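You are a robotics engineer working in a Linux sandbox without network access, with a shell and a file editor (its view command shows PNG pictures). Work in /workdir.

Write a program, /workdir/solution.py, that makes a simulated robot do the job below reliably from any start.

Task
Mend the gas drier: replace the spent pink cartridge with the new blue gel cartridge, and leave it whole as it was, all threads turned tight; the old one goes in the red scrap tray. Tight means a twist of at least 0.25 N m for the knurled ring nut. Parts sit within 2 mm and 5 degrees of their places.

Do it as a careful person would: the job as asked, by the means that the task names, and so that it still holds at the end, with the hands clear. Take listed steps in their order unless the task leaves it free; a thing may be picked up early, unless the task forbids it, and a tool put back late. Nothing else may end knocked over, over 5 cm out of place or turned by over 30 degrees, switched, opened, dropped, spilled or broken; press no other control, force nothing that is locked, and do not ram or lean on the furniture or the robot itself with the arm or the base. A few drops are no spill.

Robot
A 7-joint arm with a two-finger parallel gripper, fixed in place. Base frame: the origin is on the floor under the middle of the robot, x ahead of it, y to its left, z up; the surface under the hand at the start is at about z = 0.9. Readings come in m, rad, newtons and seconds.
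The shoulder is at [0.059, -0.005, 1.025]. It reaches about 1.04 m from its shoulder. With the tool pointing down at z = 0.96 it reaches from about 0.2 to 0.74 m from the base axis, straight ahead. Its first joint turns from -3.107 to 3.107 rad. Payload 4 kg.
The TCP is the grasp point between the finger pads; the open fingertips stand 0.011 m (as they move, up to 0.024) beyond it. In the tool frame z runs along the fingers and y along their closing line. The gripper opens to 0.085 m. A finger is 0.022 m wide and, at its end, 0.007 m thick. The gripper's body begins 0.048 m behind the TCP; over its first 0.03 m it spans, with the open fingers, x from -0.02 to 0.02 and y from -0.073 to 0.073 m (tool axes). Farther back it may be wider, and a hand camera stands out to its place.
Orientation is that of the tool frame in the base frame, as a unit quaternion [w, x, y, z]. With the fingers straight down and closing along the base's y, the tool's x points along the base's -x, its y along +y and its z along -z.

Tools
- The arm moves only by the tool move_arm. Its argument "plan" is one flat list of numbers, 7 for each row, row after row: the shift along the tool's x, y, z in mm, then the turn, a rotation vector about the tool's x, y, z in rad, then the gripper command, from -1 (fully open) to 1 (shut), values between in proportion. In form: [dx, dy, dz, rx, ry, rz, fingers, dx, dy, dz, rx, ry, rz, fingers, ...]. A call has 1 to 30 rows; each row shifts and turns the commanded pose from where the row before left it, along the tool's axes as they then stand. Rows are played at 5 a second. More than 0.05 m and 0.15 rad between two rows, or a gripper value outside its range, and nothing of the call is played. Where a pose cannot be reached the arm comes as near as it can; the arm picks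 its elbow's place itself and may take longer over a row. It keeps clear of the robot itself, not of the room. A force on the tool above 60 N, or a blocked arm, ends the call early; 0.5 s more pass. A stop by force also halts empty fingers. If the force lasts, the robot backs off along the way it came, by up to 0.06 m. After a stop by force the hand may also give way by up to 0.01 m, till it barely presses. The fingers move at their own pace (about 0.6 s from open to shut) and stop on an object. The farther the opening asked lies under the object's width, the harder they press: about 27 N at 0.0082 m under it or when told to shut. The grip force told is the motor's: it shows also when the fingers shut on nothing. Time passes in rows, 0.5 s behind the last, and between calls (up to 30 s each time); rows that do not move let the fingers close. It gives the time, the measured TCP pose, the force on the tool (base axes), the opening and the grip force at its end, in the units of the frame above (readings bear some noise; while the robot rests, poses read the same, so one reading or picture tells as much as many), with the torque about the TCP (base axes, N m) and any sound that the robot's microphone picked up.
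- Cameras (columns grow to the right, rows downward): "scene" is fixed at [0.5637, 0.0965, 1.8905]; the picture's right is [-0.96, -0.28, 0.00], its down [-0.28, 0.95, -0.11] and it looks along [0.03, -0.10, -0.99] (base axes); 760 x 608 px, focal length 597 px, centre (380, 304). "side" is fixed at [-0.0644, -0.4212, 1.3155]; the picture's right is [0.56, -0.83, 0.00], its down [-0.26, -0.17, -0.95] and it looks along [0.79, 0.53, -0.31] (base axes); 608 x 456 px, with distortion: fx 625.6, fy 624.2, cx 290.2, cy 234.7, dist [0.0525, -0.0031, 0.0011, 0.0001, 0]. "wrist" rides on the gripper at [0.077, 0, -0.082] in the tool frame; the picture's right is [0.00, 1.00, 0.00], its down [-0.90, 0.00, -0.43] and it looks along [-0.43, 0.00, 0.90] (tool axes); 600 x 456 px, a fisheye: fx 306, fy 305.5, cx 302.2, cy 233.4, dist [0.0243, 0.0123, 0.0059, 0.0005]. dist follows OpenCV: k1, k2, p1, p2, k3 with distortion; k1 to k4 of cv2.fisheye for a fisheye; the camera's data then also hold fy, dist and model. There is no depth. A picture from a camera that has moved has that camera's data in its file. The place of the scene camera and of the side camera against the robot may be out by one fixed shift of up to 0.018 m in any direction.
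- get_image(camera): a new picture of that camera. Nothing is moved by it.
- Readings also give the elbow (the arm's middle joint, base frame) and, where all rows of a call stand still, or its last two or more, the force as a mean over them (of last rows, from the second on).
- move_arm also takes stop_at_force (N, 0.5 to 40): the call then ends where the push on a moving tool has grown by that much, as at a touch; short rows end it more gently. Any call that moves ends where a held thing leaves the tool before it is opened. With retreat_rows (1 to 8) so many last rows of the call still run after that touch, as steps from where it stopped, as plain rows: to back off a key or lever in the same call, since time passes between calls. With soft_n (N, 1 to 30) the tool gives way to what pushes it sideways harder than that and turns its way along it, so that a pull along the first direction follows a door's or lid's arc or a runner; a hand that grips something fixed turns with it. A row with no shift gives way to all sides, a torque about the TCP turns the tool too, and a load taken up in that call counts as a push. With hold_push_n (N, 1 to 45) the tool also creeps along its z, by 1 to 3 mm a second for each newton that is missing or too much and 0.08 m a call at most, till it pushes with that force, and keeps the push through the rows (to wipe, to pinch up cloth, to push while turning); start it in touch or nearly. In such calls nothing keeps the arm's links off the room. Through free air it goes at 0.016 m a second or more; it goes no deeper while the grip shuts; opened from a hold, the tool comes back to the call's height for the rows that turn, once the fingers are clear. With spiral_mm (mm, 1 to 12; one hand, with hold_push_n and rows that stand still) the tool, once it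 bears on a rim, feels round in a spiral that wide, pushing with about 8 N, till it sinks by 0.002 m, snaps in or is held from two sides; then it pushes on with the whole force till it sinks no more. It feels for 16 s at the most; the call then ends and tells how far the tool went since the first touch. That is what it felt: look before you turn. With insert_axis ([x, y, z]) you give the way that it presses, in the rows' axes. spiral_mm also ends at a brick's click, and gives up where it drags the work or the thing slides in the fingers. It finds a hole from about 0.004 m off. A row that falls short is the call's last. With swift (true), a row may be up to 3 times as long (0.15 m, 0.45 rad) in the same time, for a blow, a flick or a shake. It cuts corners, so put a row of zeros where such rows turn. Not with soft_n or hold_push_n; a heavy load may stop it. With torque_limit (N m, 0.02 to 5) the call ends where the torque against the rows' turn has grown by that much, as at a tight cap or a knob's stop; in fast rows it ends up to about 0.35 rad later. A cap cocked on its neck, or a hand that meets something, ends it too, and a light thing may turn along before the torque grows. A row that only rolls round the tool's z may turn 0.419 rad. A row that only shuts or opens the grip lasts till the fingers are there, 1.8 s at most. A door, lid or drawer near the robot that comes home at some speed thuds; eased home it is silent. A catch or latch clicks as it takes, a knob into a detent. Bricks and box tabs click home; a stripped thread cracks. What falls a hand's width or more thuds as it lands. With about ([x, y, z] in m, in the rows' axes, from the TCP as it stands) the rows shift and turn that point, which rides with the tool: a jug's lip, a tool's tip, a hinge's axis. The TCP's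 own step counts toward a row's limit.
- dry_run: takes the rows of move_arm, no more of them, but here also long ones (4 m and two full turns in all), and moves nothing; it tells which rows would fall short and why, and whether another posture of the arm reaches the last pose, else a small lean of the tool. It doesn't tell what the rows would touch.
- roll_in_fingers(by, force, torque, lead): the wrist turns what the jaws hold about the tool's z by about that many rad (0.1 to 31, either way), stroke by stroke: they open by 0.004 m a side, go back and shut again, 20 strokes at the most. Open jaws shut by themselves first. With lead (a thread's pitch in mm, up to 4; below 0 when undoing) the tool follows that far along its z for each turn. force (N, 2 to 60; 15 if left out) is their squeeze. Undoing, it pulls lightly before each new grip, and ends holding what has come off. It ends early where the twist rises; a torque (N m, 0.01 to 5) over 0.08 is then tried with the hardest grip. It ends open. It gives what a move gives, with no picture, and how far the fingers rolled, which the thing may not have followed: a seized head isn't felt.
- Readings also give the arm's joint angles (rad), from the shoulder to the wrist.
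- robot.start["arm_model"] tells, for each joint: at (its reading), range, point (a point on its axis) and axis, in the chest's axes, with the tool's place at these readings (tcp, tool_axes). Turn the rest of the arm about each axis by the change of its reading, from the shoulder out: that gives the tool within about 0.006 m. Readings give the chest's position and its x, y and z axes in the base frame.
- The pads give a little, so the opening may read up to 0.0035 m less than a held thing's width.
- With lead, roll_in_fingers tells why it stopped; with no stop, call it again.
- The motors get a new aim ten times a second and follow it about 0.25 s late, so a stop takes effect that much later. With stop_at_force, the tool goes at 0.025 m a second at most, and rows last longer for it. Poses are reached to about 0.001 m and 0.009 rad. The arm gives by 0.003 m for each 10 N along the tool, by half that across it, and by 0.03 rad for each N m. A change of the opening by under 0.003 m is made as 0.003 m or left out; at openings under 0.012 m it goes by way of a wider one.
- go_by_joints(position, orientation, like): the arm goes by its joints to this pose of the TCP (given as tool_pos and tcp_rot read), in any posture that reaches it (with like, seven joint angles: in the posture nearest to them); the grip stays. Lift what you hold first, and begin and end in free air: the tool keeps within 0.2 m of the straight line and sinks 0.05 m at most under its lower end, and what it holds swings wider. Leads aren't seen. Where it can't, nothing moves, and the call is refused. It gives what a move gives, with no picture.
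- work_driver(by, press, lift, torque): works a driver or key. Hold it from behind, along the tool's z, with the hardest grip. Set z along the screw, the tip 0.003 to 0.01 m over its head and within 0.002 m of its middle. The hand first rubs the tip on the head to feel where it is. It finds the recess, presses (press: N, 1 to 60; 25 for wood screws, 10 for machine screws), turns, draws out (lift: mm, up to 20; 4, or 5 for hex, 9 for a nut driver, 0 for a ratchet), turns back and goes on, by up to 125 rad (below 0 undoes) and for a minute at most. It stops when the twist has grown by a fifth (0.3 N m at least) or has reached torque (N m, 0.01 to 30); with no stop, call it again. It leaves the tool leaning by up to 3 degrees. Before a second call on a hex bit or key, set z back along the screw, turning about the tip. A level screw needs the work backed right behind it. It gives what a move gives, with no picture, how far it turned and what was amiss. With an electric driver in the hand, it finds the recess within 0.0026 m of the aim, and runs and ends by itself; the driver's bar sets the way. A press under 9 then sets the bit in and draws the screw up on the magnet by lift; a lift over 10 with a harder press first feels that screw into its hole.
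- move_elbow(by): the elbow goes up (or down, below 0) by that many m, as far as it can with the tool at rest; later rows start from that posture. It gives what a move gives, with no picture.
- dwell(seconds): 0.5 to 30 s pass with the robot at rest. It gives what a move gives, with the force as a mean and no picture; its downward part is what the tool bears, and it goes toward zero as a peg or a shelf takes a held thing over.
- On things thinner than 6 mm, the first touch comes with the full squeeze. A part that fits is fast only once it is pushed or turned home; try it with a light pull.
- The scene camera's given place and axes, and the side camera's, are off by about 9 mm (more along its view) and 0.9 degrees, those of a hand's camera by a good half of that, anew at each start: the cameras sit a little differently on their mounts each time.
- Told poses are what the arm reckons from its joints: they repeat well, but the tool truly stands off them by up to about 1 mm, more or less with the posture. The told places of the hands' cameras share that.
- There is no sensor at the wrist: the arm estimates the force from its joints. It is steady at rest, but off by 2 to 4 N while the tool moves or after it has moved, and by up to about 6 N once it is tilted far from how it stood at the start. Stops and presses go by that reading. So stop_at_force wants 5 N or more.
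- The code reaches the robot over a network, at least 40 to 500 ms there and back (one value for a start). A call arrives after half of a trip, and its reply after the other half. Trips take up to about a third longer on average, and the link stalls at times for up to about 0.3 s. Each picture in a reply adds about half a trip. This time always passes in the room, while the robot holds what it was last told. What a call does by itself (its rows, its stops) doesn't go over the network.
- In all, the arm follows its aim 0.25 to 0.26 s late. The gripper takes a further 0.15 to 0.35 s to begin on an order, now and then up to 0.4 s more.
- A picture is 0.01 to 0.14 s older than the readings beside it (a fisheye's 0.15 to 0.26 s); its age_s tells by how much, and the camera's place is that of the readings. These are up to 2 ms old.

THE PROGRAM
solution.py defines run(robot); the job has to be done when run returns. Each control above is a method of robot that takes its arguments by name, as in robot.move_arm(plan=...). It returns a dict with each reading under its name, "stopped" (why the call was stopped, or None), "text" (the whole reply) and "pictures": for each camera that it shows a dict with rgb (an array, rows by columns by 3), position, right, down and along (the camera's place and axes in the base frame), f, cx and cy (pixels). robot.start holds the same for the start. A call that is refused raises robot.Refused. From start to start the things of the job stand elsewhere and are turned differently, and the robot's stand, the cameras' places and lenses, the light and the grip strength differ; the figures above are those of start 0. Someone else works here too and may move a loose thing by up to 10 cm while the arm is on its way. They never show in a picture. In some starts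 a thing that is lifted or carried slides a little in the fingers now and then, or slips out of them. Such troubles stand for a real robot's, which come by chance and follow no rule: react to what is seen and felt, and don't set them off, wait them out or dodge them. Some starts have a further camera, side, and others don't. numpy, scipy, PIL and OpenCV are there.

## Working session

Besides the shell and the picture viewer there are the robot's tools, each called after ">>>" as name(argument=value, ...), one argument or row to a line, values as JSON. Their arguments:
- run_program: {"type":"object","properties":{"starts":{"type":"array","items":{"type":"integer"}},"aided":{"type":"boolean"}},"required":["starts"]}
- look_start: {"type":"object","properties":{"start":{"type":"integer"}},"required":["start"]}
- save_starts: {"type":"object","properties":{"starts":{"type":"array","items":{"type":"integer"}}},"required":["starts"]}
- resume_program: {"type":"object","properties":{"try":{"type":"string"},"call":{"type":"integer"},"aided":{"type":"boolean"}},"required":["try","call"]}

Start 0 reads:
t: 0.0
tool_pos: [0.3758, -0.2009, 1.1632]
tcp_rot: [0.0, 0.0, 1.0, 0.0]
wrist_force: [0.0, 0.0, 0.0]
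wrist_torque: [0.0, 0.0, 0.0]
opening: 0.0851
grip_force: 0.1
joint angles: [-0.166, 0.148, 0.497, 1.337, -0.072, 1.676, -2.491]
elbow: [0.1229, -0.0171, 1.441]
chest position: [0.0, -0.0, 1.0248]
chest axes: [[1.0, -0.0002, 0.0], [0.0002, 1.0, 0.0], [0.0, 0.0, 1.0]]
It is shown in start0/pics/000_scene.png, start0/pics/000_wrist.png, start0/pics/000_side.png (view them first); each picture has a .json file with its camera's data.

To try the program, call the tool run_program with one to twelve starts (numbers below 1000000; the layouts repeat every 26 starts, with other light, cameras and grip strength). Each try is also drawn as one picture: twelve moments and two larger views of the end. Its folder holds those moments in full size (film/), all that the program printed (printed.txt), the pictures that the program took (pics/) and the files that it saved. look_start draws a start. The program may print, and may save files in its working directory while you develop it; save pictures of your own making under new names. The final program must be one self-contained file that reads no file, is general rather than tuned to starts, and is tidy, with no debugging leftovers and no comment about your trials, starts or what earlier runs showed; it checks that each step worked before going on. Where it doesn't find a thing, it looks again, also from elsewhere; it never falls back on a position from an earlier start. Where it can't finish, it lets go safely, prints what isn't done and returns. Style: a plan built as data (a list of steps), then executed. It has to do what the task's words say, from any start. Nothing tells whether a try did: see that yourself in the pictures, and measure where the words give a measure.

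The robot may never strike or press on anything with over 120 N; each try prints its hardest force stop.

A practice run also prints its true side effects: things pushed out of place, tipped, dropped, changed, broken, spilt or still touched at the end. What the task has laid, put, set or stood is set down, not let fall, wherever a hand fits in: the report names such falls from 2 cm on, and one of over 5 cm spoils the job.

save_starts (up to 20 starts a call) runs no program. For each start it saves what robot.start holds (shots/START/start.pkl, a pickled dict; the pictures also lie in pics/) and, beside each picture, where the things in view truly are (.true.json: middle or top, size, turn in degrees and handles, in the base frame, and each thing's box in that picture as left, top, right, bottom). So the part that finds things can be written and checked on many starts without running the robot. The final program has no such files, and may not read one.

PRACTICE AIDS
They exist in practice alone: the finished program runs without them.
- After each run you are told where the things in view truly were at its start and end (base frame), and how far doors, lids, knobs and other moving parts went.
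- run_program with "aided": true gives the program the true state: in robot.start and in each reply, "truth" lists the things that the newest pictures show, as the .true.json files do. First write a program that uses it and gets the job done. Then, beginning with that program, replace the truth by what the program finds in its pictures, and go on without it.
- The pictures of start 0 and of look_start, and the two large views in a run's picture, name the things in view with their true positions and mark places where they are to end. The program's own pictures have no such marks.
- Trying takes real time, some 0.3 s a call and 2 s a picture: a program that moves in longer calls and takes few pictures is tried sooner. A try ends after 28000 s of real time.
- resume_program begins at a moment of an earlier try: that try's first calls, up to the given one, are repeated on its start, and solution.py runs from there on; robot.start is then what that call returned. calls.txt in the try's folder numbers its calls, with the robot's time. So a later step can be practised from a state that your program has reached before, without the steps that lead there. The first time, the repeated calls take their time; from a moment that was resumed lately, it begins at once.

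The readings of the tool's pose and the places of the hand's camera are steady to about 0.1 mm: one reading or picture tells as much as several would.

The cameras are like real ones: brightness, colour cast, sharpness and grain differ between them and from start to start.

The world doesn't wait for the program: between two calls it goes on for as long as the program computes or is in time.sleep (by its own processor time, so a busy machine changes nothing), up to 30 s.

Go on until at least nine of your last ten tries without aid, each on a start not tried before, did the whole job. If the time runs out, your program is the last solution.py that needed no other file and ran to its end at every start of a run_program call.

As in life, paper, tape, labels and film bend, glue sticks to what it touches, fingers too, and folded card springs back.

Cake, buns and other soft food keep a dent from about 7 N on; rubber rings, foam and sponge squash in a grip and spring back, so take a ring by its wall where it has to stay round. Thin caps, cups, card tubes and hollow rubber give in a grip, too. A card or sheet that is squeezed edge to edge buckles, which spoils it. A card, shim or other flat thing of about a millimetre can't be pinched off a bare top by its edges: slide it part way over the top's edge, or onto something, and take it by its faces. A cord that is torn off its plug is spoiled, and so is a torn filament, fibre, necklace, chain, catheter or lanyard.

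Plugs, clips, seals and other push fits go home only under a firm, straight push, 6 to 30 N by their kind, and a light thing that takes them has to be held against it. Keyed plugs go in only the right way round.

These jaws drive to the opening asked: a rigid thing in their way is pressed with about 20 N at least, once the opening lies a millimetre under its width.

```bash
cd /workdir; ls -laR . | head -60; for f in start0/pics/*.json; do echo $f; cat $f; echo; done; nproc; free -g; python3 -c "import cv2, numpy, scipy; print(cv2.__version__, numpy.__version__, scipy.__version__)"
```

```text
.:
total 16
drwxr-xr-x  4 agent agent 4096 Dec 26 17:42 .
drwxr-xr-x 22 root  root  4096 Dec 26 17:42 ..
drwxr-xr-x  2 agent agent 4096 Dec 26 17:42 pics
drwxr-xr-x  3 agent agent 4096 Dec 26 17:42 start0

./pics:
total 8
drwxr-xr-x 2 agent agent 4096 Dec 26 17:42 .
drwxr-xr-x 4 agent agent 4096 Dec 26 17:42 ..

./start0:
total 12
drwxr-xr-x 3 agent agent 4096 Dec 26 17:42 .
drwxr-xr-x 4 agent agent 4096 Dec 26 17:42 ..
drwxr-xr-x 2 agent agent 4096 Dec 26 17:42 pics

./start0/pics:
total 1272
drwxr-xr-x 2 agent agent   4096 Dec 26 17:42 .
drwxr-xr-x 3 agent agent   4096 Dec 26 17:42 ..
-rw-r--r-- 1 agent agent    199 Jan  1  1970 000_scene.json
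-rw-r--r-- 1 agent agent 619851 Jan  1  1970 000_scene.png
-rw-r--r-- 1 agent agent    276 Jan  1  1970 000_side.json
-rw-r--r-- 1 agent agent 296461 Jan  1  1970 000_side.png
-rw-r--r-- 1 agent agent    270 Jan  1  1970 000_wrist.json
-rw-r--r-- 1 agent agent 356422 Jan  1  1970 000_wrist.png
start0/pics/000_scene.json
{"position": [0.5637, 0.0965, 1.8905], "right": [-0.9596, -0.2812, 0.0], "down": [-0.2796, 0.9541, -0.1072], "along": [0.0301, -0.1029, -0.9942], "f": 596.7, "cx": 380.0, "cy": 304.0, "age_s": 0.119}
start0/pics/000_side.json
{"position": [-0.0644, -0.4212, 1.3155], "right": [0.5593, -0.8289, 0.0], "down": [-0.256, -0.1728, -0.9511], "along": [0.7884, 0.532, -0.3089], "f": 625.6, "cx": 290.2, "cy": 234.7, "fy": 624.2, "dist": [0.0525, -0.0031, 0.0011, 0.0001, 0], "model": "radial", "age_s": 0.104}
start0/pics/000_wrist.json
{"position": [0.2993, -0.2015, 1.245], "right": [-0.0011, 1.0, 0.0015], "down": [0.9025, 0.0004, 0.4307], "along": [0.4307, 0.0018, -0.9025], "f": 306.0, "cx": 302.2, "cy": 233.4, "fy": 305.5, "dist": [0.0243, 0.0123, 0.0059, 0.0005], "model": "fisheye", "age_s": 0.163}
2
               total        used        free      shared  buff/cache   available
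Mem:               3           0           3           0           0           3
Swap:              0           0           0
4.12.0 2.3.5 1.16.1
```

View /workdir/start0/pics/000_scene.png

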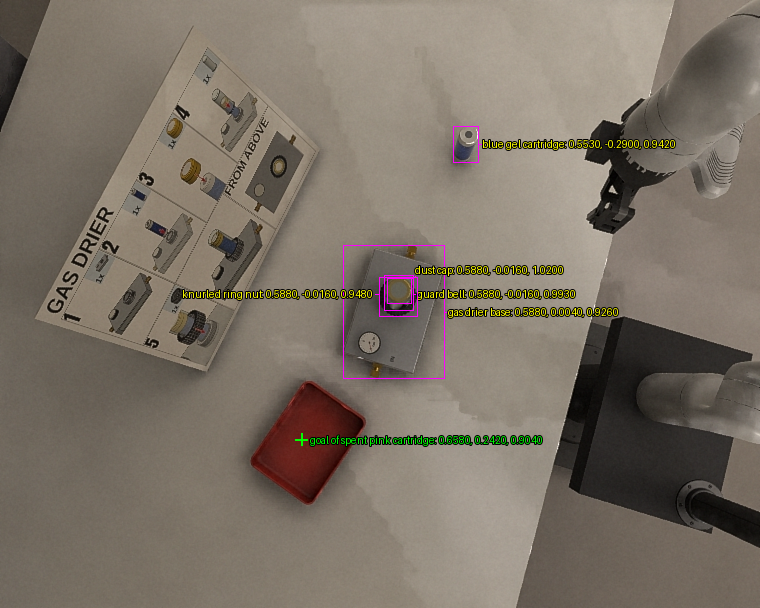

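View /workdir/start0/pics/000_wrist.png

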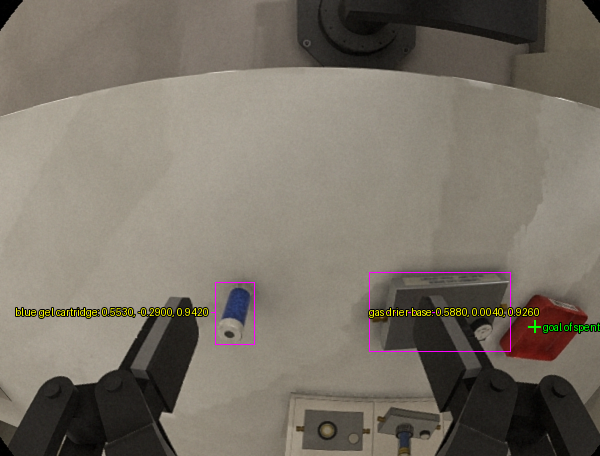

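View /workdir/start0/pics/000_side.png

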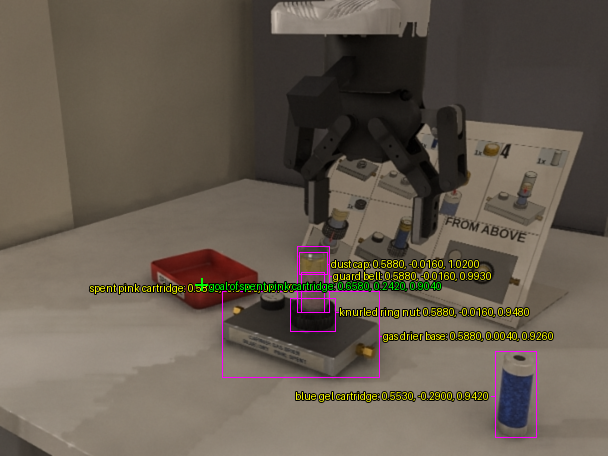

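>>> save_starts(
  starts=[0,1,2,3,4,5,6,7,8,9,10,11,12],
)

```text
shots/0: start.pkl, pics/000_scene.true.json, pics/000_wrist.true.json, pics/000_side.true.json
shots/1: start.pkl, pics/000_scene.true.json, pics/000_wrist.true.json, pics/000_side.true.json
shots/2: start.pkl, pics/000_scene.true.json, pics/000_wrist.true.json, pics/000_side.true.json
shots/3: start.pkl, pics/000_scene.true.json, pics/000_wrist.true.json, pics/000_side.true.json
shots/4: start.pkl, pics/000_scene.true.json, pics/000_wrist.true.json, pics/000_side.true.json
shots/5: start.pkl, pics/000_scene.true.json, pics/000_wrist.true.json, pics/000_side.true.json
shots/6: start.pkl, pics/000_scene.true.json, pics/000_wrist.true.json, pics/000_side.true.json
shots/7: start.pkl, pics/000_scene.true.json, pics/000_wrist.true.json, pics/000_side.true.json
shots/8: start.pkl, pics/000_scene.true.json, pics/000_wrist.true.json, pics/000_side.true.json
shots/9: start.pkl, pics/000_scene.true.json, pics/000_wrist.true.json, pics/000_side.true.json
shots/10: start.pkl, pics/000_scene.true.json, pics/000_wrist.true.json, pics/000_side.true.json
shots/11: start.pkl, pics/000_scene.true.json, pics/000_wrist.true.json, pics/000_side.true.json
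shots/12: start.pkl, pics/000_scene.true.json, pics/000_wrist.true.json, pics/000_side.true.json
```

```bash
cd /workdir; ls -R shots | head -40; for f in shots/0/pics/*.true.json; do echo $f; cat $f; echo; done; python3 -c "
import pickle
d=pickle.load(open('shots/0/start.pkl','rb'))
for k,v in d.items():
    if k=='pictures':
        for c,p in v.items(): print(c,{a:(b if a!='rgb' else b.shape) for a,b in p.items()})
    else: print(k,repr(v))
"
```

```text
shots:
0
1
10
11
12
2
3
4
5
6
7
8
9

shots/0:
pics
start.pkl

shots/0/pics:
000_scene.json
000_scene.png
000_scene.true.json
000_side.json
000_side.png
000_side.true.json
000_wrist.json
000_wrist.png
000_wrist.true.json

shots/1:
pics
start.pkl

shots/1/pics:
000_scene.json
000_scene.png
000_scene.true.json
000_side.json
000_side.png
shots/0/pics/000_scene.true.json
{"time_s": 0.0, "things": [{"name": "gas drier base", "centre": [0.588, 0.004, 0.926], "size": [0.224, 0.12, 0.052], "yaw": -90.0, "tilt": 0, "foot_top_z": [0.9, 0.952], "box": [343, 245, 444, 378]}, {"name": "blue gel cartridge", "centre": [0.553, -0.29, 0.942], "size": [0.03, 0.03, 0.085], "yaw": -1.0, "tilt": 0, "foot_top_z": [0.9, 0.985], "box": [453, 126, 478, 162]}, {"name": "dust cap", "centre": [0.588, -0.016, 1.02], "size": [0.035, 0.035, 0.018], "yaw": -90.0, "tilt": 0, "foot_top_z": [1.011, 1.029], "box": [387, 278, 411, 303]}, {"name": "guard bell", "centre": [0.588, -0.016, 0.993], "size": [0.048, 0.048, 0.09], "yaw": -90.0, "tilt": 0, "foot_top_z": [0.948, 1.038], "box": [384, 275, 413, 310]}, {"name": "knurled ring nut", "centre": [0.588, -0.016, 0.948], "size": [0.058, 0.058, 0.024], "yaw": -90.0, "tilt": 0, "foot_top_z": [0.936, 0.96], "box": [379, 277, 417, 316]}, {"name": "spent pink cartridge", "centre": [0.588, -0.016, 0.978], "size":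 [0.03, 0.03, 0.085], "yaw": -90.0, "tilt": 0, "foot_top_z": [0.936, 1.021]}, {"name": "scrap", "top": [0.658, 0.242, 0.904], "size": [0.154, 0.114], "yaw": -108.0}]}
shots/0/pics/000_side.true.json
{"time_s": 0.0, "things": [{"name": "gas drier base", "centre": [0.588, 0.004, 0.926], "size": [0.224, 0.12, 0.052], "yaw": -90.0, "tilt": 0, "foot_top_z": [0.9, 0.952], "box": [222, 291, 379, 377]}, {"name": "blue gel cartridge", "centre": [0.553, -0.29, 0.942], "size": [0.03, 0.03, 0.085], "yaw": -1.0, "tilt": 0, "foot_top_z": [0.9, 0.985], "box": [495, 351, 536, 437]}, {"name": "dust cap", "centre": [0.588, -0.016, 1.02], "size": [0.035, 0.035, 0.018], "yaw": -90.0, "tilt": 0, "foot_top_z": [1.011, 1.029], "box": [299, 252, 327, 274]}, {"name": "guard bell", "centre": [0.588, -0.016, 0.993], "size": [0.048, 0.048, 0.09], "yaw": -90.0, "tilt": 0, "foot_top_z": [0.948, 1.038], "box": [297, 246, 329, 312]}, {"name": "knurled ring nut", "centre": [0.588, -0.016, 0.948], "size": [0.058, 0.058, 0.024], "yaw": -90.0, "tilt": 0, "foot_top_z": [0.936, 0.96], "box": [290, 298, 335, 331]}, {"name": "spent pink cartridge", "centre": [0.588, -0.016, 0.978], "size": [0.03, 0.03, 0.085], "yaw": -90.0, "tilt": 0, "foot_top_z": [0.936, 1.021], "box": [301, 272, 324, 312]}, {"name": "scrap", "top": [0.658, 0.242, 0.904], "size": [0.154, 0.114], "yaw": -108.0}]}
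shots/0/pics/000_wrist.true.json
{"time_s": 0.0, "things": [{"name": "gas drier base", "centre": [0.588, 0.004, 0.926], "size": [0.224, 0.12, 0.052], "yaw": -90.0, "tilt": 0, "foot_top_z": [0.9, 0.952], "box": [369, 272, 510, 351]}, {"name": "blue gel cartridge", "centre": [0.553, -0.29, 0.942], "size": [0.03, 0.03, 0.085], "yaw": -1.0, "tilt": 0, "foot_top_z": [0.9, 0.985], "box": [215, 282, 254, 344]}, {"name": "dust cap", "centre": [0.588, -0.016, 1.02], "size": [0.035, 0.035, 0.018], "yaw": -90.0, "tilt": 0, "foot_top_z": [1.011, 1.029]}, {"name": "guard bell", "centre": [0.588, -0.016, 0.993], "size": [0.048, 0.048, 0.09], "yaw": -90.0, "tilt": 0, "foot_top_z": [0.948, 1.038]}, {"name": "knurled ring nut", "centre": [0.588, -0.016, 0.948], "size": [0.058, 0.058, 0.024], "yaw": -90.0, "tilt": 0, "foot_top_z": [0.936, 0.96]}, {"name": "spent pink cartridge", "centre": [0.588, -0.016, 0.978], "size": [0.03, 0.03, 0.085], "yaw": -90.0, "tilt": 0, "foot_top_z": [0.936, 1.021]}, {"name": "scrap", "top": [0.658, 0.242, 0.904], "size": [0.154, 0.114], "yaw": -108.0}]}
stopped None
text 't: 0.0\ntool_pos: [0.3758, -0.2009, 1.1632]\ntcp_rot: [0.0, 0.0, 1.0, 0.0]\nwrist_force: [0.0, 0.0, 0.0]\nwrist_torque: [0.0, 0.0, 0.0]\nopening: 0.0851\ngrip_force: 0.1\njoint angles: [-0.166, 0.148, 0.497, 1.337, -0.072, 1.676, -2.491]\nelbow: [0.1229, -0.0171, 1.441]\nchest position: [0.0, -0.0, 1.0248]\nchest axes: [[1.0, -0.0002, 0.0], [0.0002, 1.0, 0.0], [0.0, 0.0, 1.0]]'
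t 0.0
tool_pos [0.3758, -0.2009, 1.1632]
tcp_rot [0.0, 0.0, 1.0, 0.0]
wrist_force [0.0, 0.0, 0.0]
wrist_torque [0.0, 0.0, 0.0]
opening 0.0851
grip_force 0.1
joint angles [-0.166, 0.148, 0.497, 1.337, -0.072, 1.676, -2.491]
elbow [0.1229, -0.0171, 1.441]
chest position [0.0, -0.0, 1.0248]
chest axes [[1.0, -0.0002, 0.0], [0.0002, 1.0, 0.0], [0.0, 0.0, 1.0]]
scene {'position': array([0.5637, 0.0965, 1.8905]), 'right': array([-0.9596, -0.2812,  0.    ]), 'down': array([-0.2796,  0.9541, -0.1072]), 'along': array([ 0.0301, -0.1029, -0.9942]), 'f': 596.7, 'cx': 380.0, 'cy': 304.0, 'age_s': 0.119, 'rgb': (608, 760, 3)}
wrist {'position': array([ 0.2993, -0.2015,  1.245 ]), 'right': array([-0.0011,  1.    ,  0.0015]), 'down': array([9.025e-01, 4.000e-04, 4.307e-01]), 'along': array([ 0.4307,  0.0018, -0.9025]), 'f': 306.0, 'cx': 302.2, 'cy': 233.4, 'fy': 305.5, 'dist': array([0.0243, 0.0123, 0.0059, 0.0005]), 'model': 'fisheye', 'age_s': 0.163, 'rgb': (456, 600, 3)}
side {'position': array([-0.0644, -0.4212,  1.3155]), 'right': array([ 0.5593, -0.8289,  0.    ]), 'down': array([-0.256 , -0.1728, -0.9511]), 'along': array([ 0.7884,  0.532 , -0.3089]), 'f': 625.6, 'cx': 290.2, 'cy': 234.7, 'fy': 624.2, 'dist': array([ 0.0525, -0.0031,  0.0011,  0.0001,  0.    ]), 'model': 'radial', 'age_s': 0.104, 'rgb': (456, 608, 3)}
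arm_model {'at': [-0.16528, 0.14818, 0.49794, 1.33622, -0.07138, 1.67517, -2.49076], 'range': [[-3.05433, 3.05433], [-2.19911, 2.19911], [-3.05433, 3.05433], [0.03491, 2.53073], [-3.05433, 3.05433], [-2.04204, 2.04204], [-3.05433, 3.05433]], 'point': [[0.06, 0.0, -0.1284], [0.0591, -0.0053, 0.0], [0.0887, -0.0167, 0.2081], [0.1232, -0.0168, 0.4157], [0.292, -0.1374, 0.4369], [0.3759, -0.2011, 0.4479], [0.376, -0.2009, 0.2804]], 'axis': [[0.0, 0.0, 1.0], [0.1645, 0.9864, 0.0], [-0.1456, 0.0243, -0.989], [0.6105, 0.7889, -0.0705], [-0.7911, 0.6029, -0.1037], [0.6061, 0.7954, 0.0004], [0.0001, -0.0006, 1.0]], 'slides': [False, False, False, False, False, False, False], 'tcp': [0.376, -0.2008, 0.1384], 'tool_axes': [[-1.0, 0.0003, 0.0001], [0.0003, 1.0, 0.0006], [-0.0001, 0.0006, -1.0]]}
```

```bash
cd /workdir; mkdir -p v; python3 -c "
import cv2, numpy as np
im=cv2.imread('shots/0/pics/000_scene.png')
c=im[10:390,20:340]
c=cv2.resize(c,None,fx=3.5,fy=3.5,interpolation=cv2.INTER_CUBIC)
c=cv2.rotate(c,cv2.ROTATE_90_CLOCKWISE)
cv2.imwrite('v/a.png',c)
im=cv2.imread('shots/0/pics/000_side.png')
c=im[110:450,130:600]
cv2.imwrite('v/b.png',cv2.resize(c,None,fx=3,fy=3,interpolation=cv2.INTER_CUBIC))
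ims=[cv2.resize(cv2.imread(f'shots/{i}/pics/000_scene.png'),(507,405),interpolation=cv2.INTER_AREA) for i in range(1,13)]
cv2.imwrite('v/c.png',np.vstack([np.hstack(ims[i:i+4]) for i in (0,4,8)]))
"
```

```text
(no output)
```

View /workdir/v/a.png

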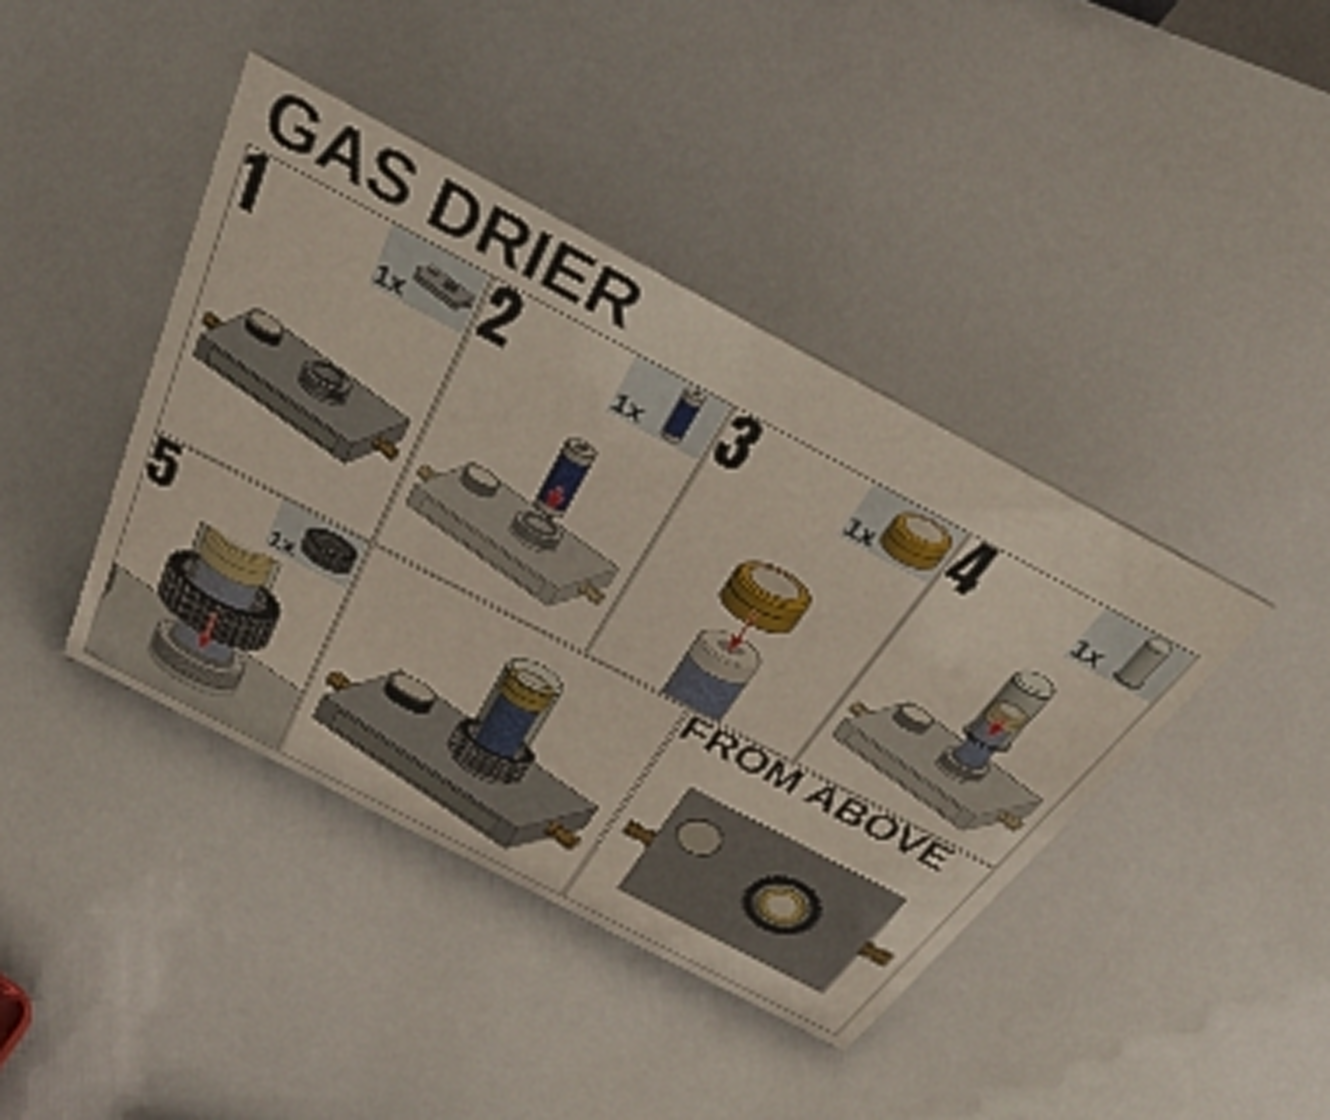

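View /workdir/v/b.png

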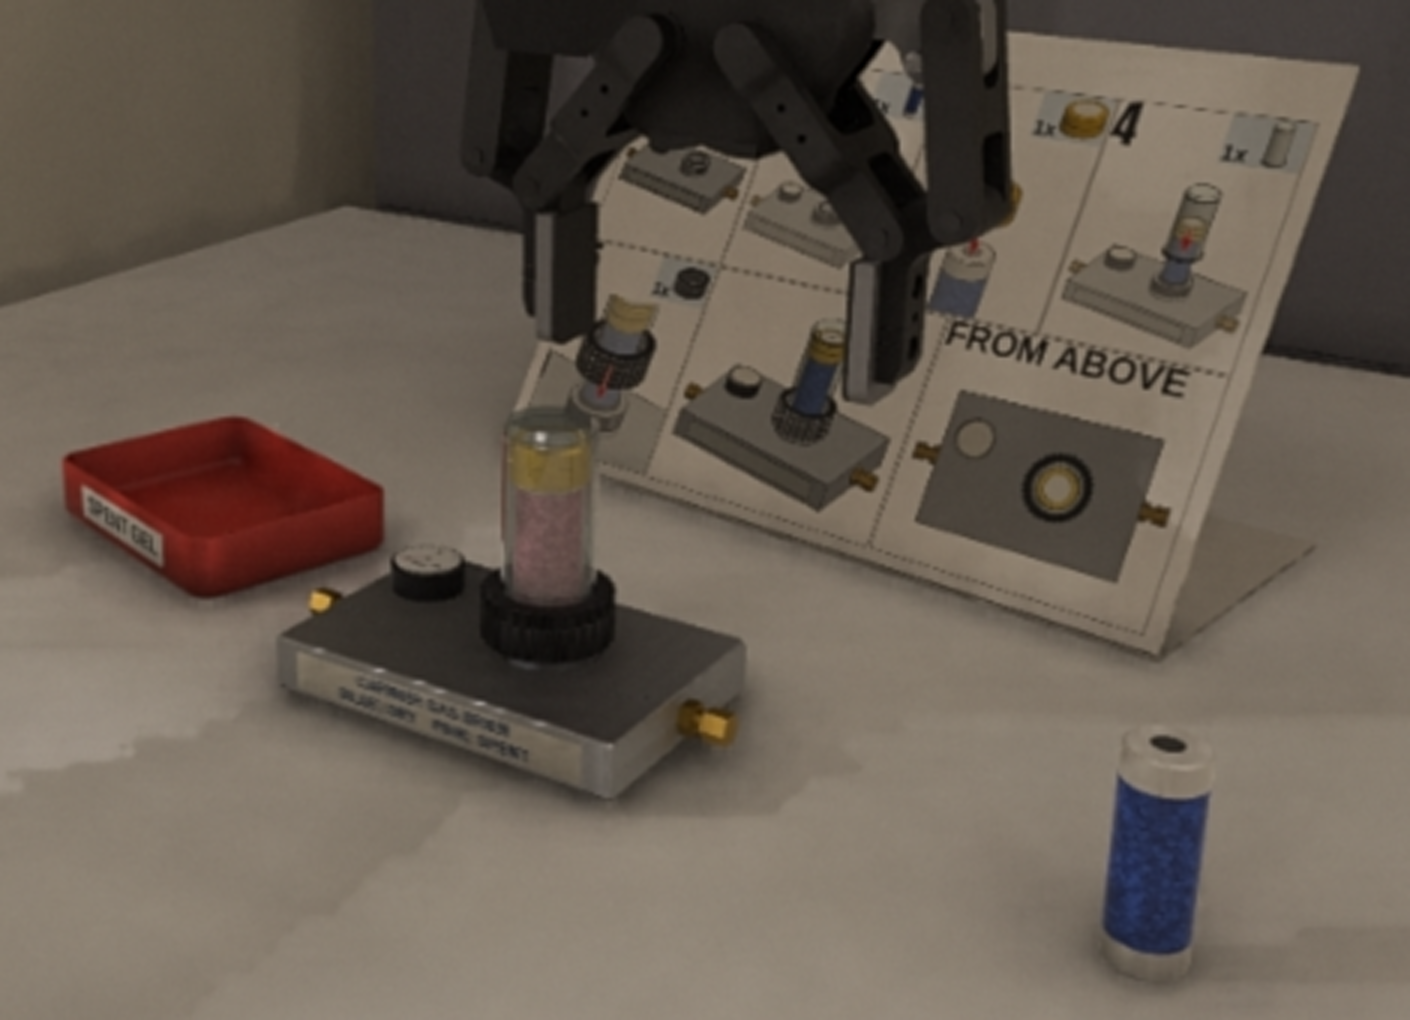

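View /workdir/v/c.png

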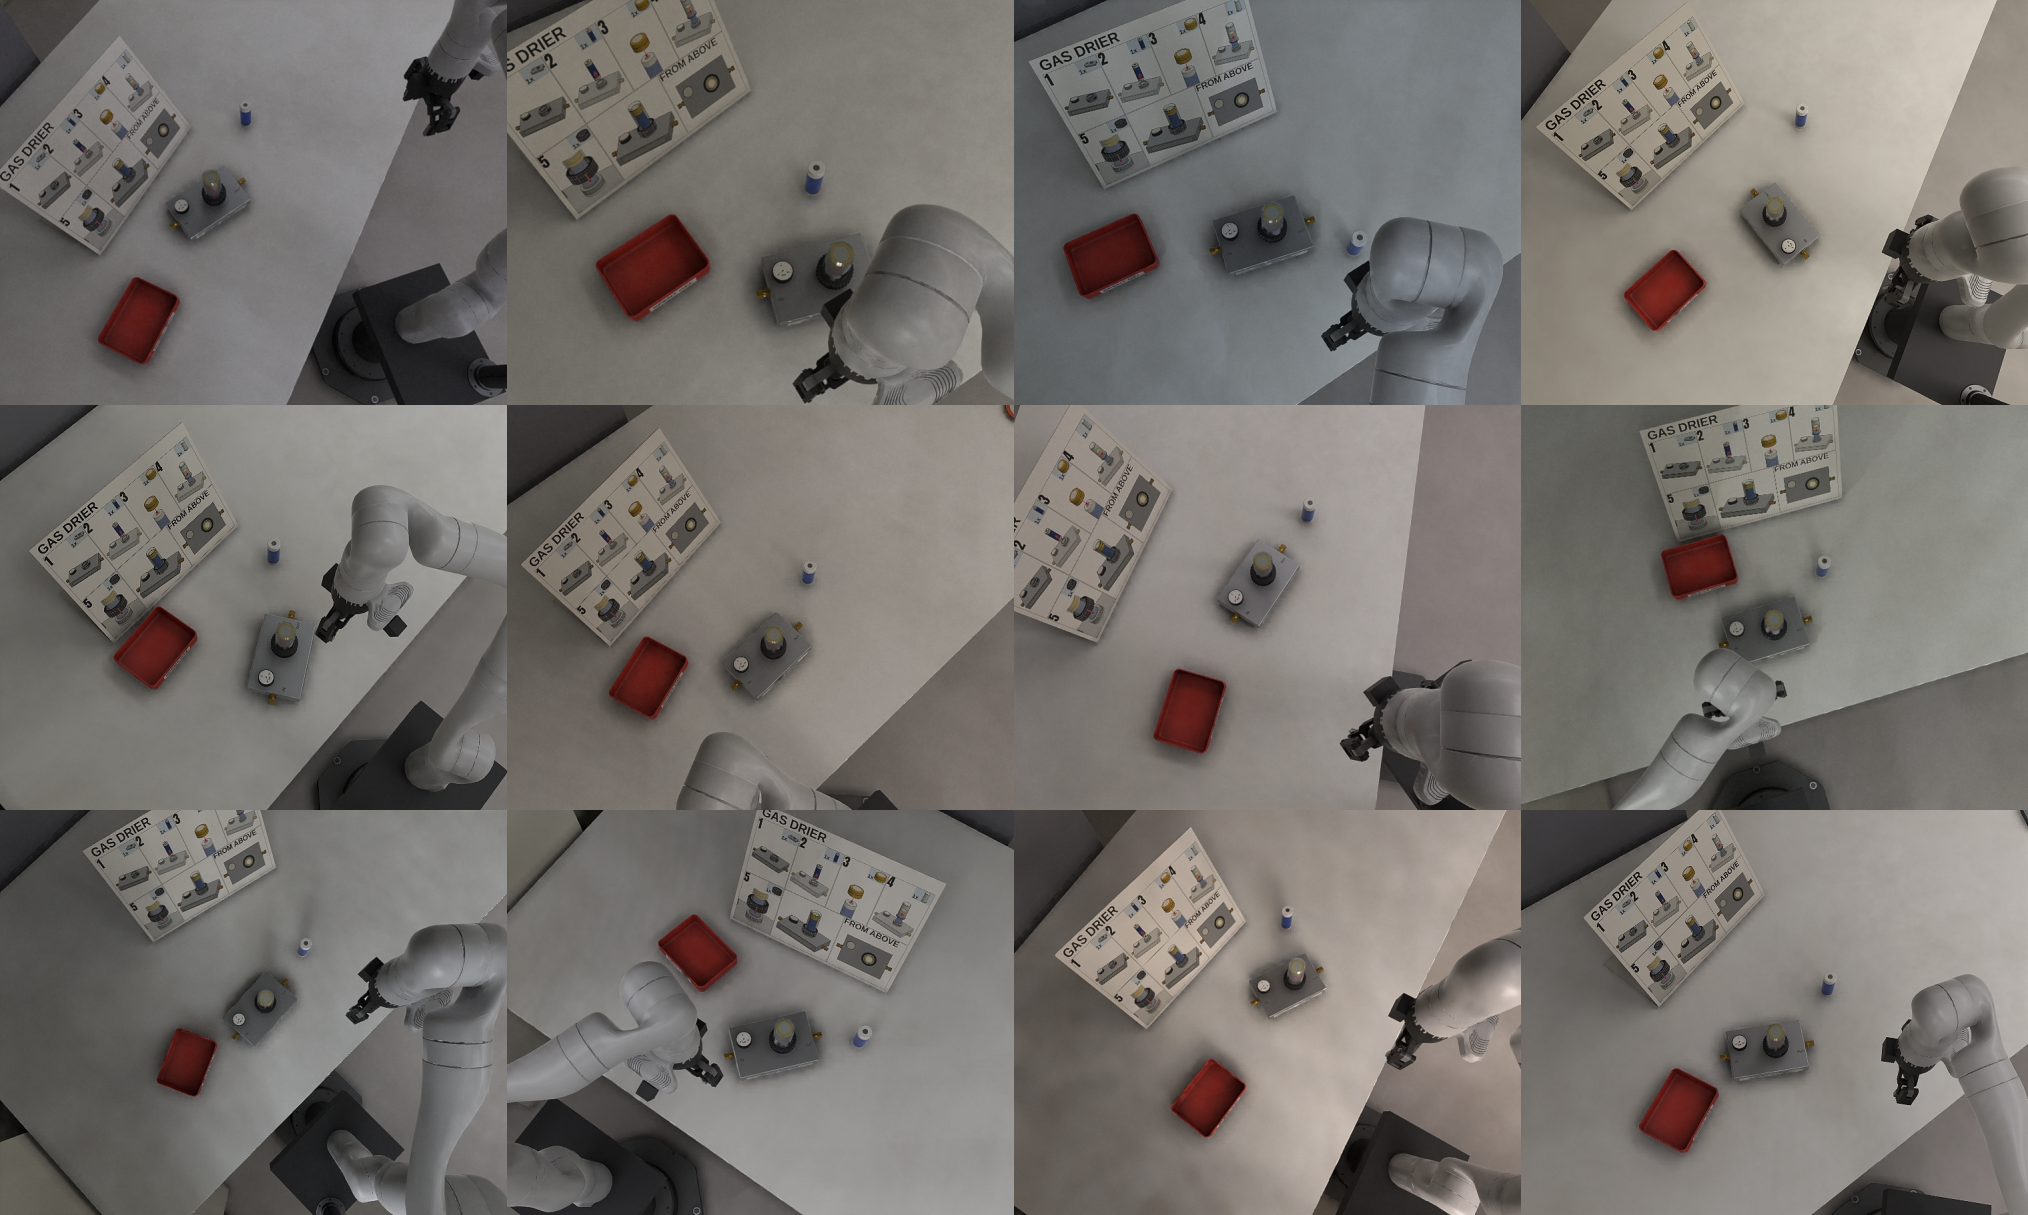

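>>> save_starts(
  starts=[13,14,15,16,17,18,19,20,21,22,23,24,25],
)

```text
shots/13: start.pkl, pics/000_scene.true.json, pics/000_wrist.true.json, pics/000_side.true.json
shots/14: start.pkl, pics/000_scene.true.json, pics/000_wrist.true.json, pics/000_side.true.json
shots/15: start.pkl, pics/000_scene.true.json, pics/000_wrist.true.json, pics/000_side.true.json
shots/16: start.pkl, pics/000_scene.true.json, pics/000_wrist.true.json, pics/000_side.true.json
shots/17: start.pkl, pics/000_scene.true.json, pics/000_wrist.true.json, pics/000_side.true.json
shots/18: start.pkl, pics/000_scene.true.json, pics/000_wrist.true.json, pics/000_side.true.json
shots/19: start.pkl, pics/000_scene.true.json, pics/000_wrist.true.json, pics/000_side.true.json
shots/20: start.pkl, pics/000_scene.true.json, pics/000_wrist.true.json, pics/000_side.true.json
shots/21: start.pkl, pics/000_scene.true.json, pics/000_wrist.true.json, pics/000_side.true.json
shots/22: start.pkl, pics/000_scene.true.json, pics/000_wrist.true.json, pics/000_side.true.json
shots/23: start.pkl, pics/000_scene.true.json, pics/000_wrist.true.json, pics/000_side.true.json
shots/24: start.pkl, pics/000_scene.true.json, pics/000_wrist.true.json, pics/000_side.true.json
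shots/25: start.pkl, pics/000_scene.true.json, pics/000_wrist.true.json, pics/000_side.true.json
```

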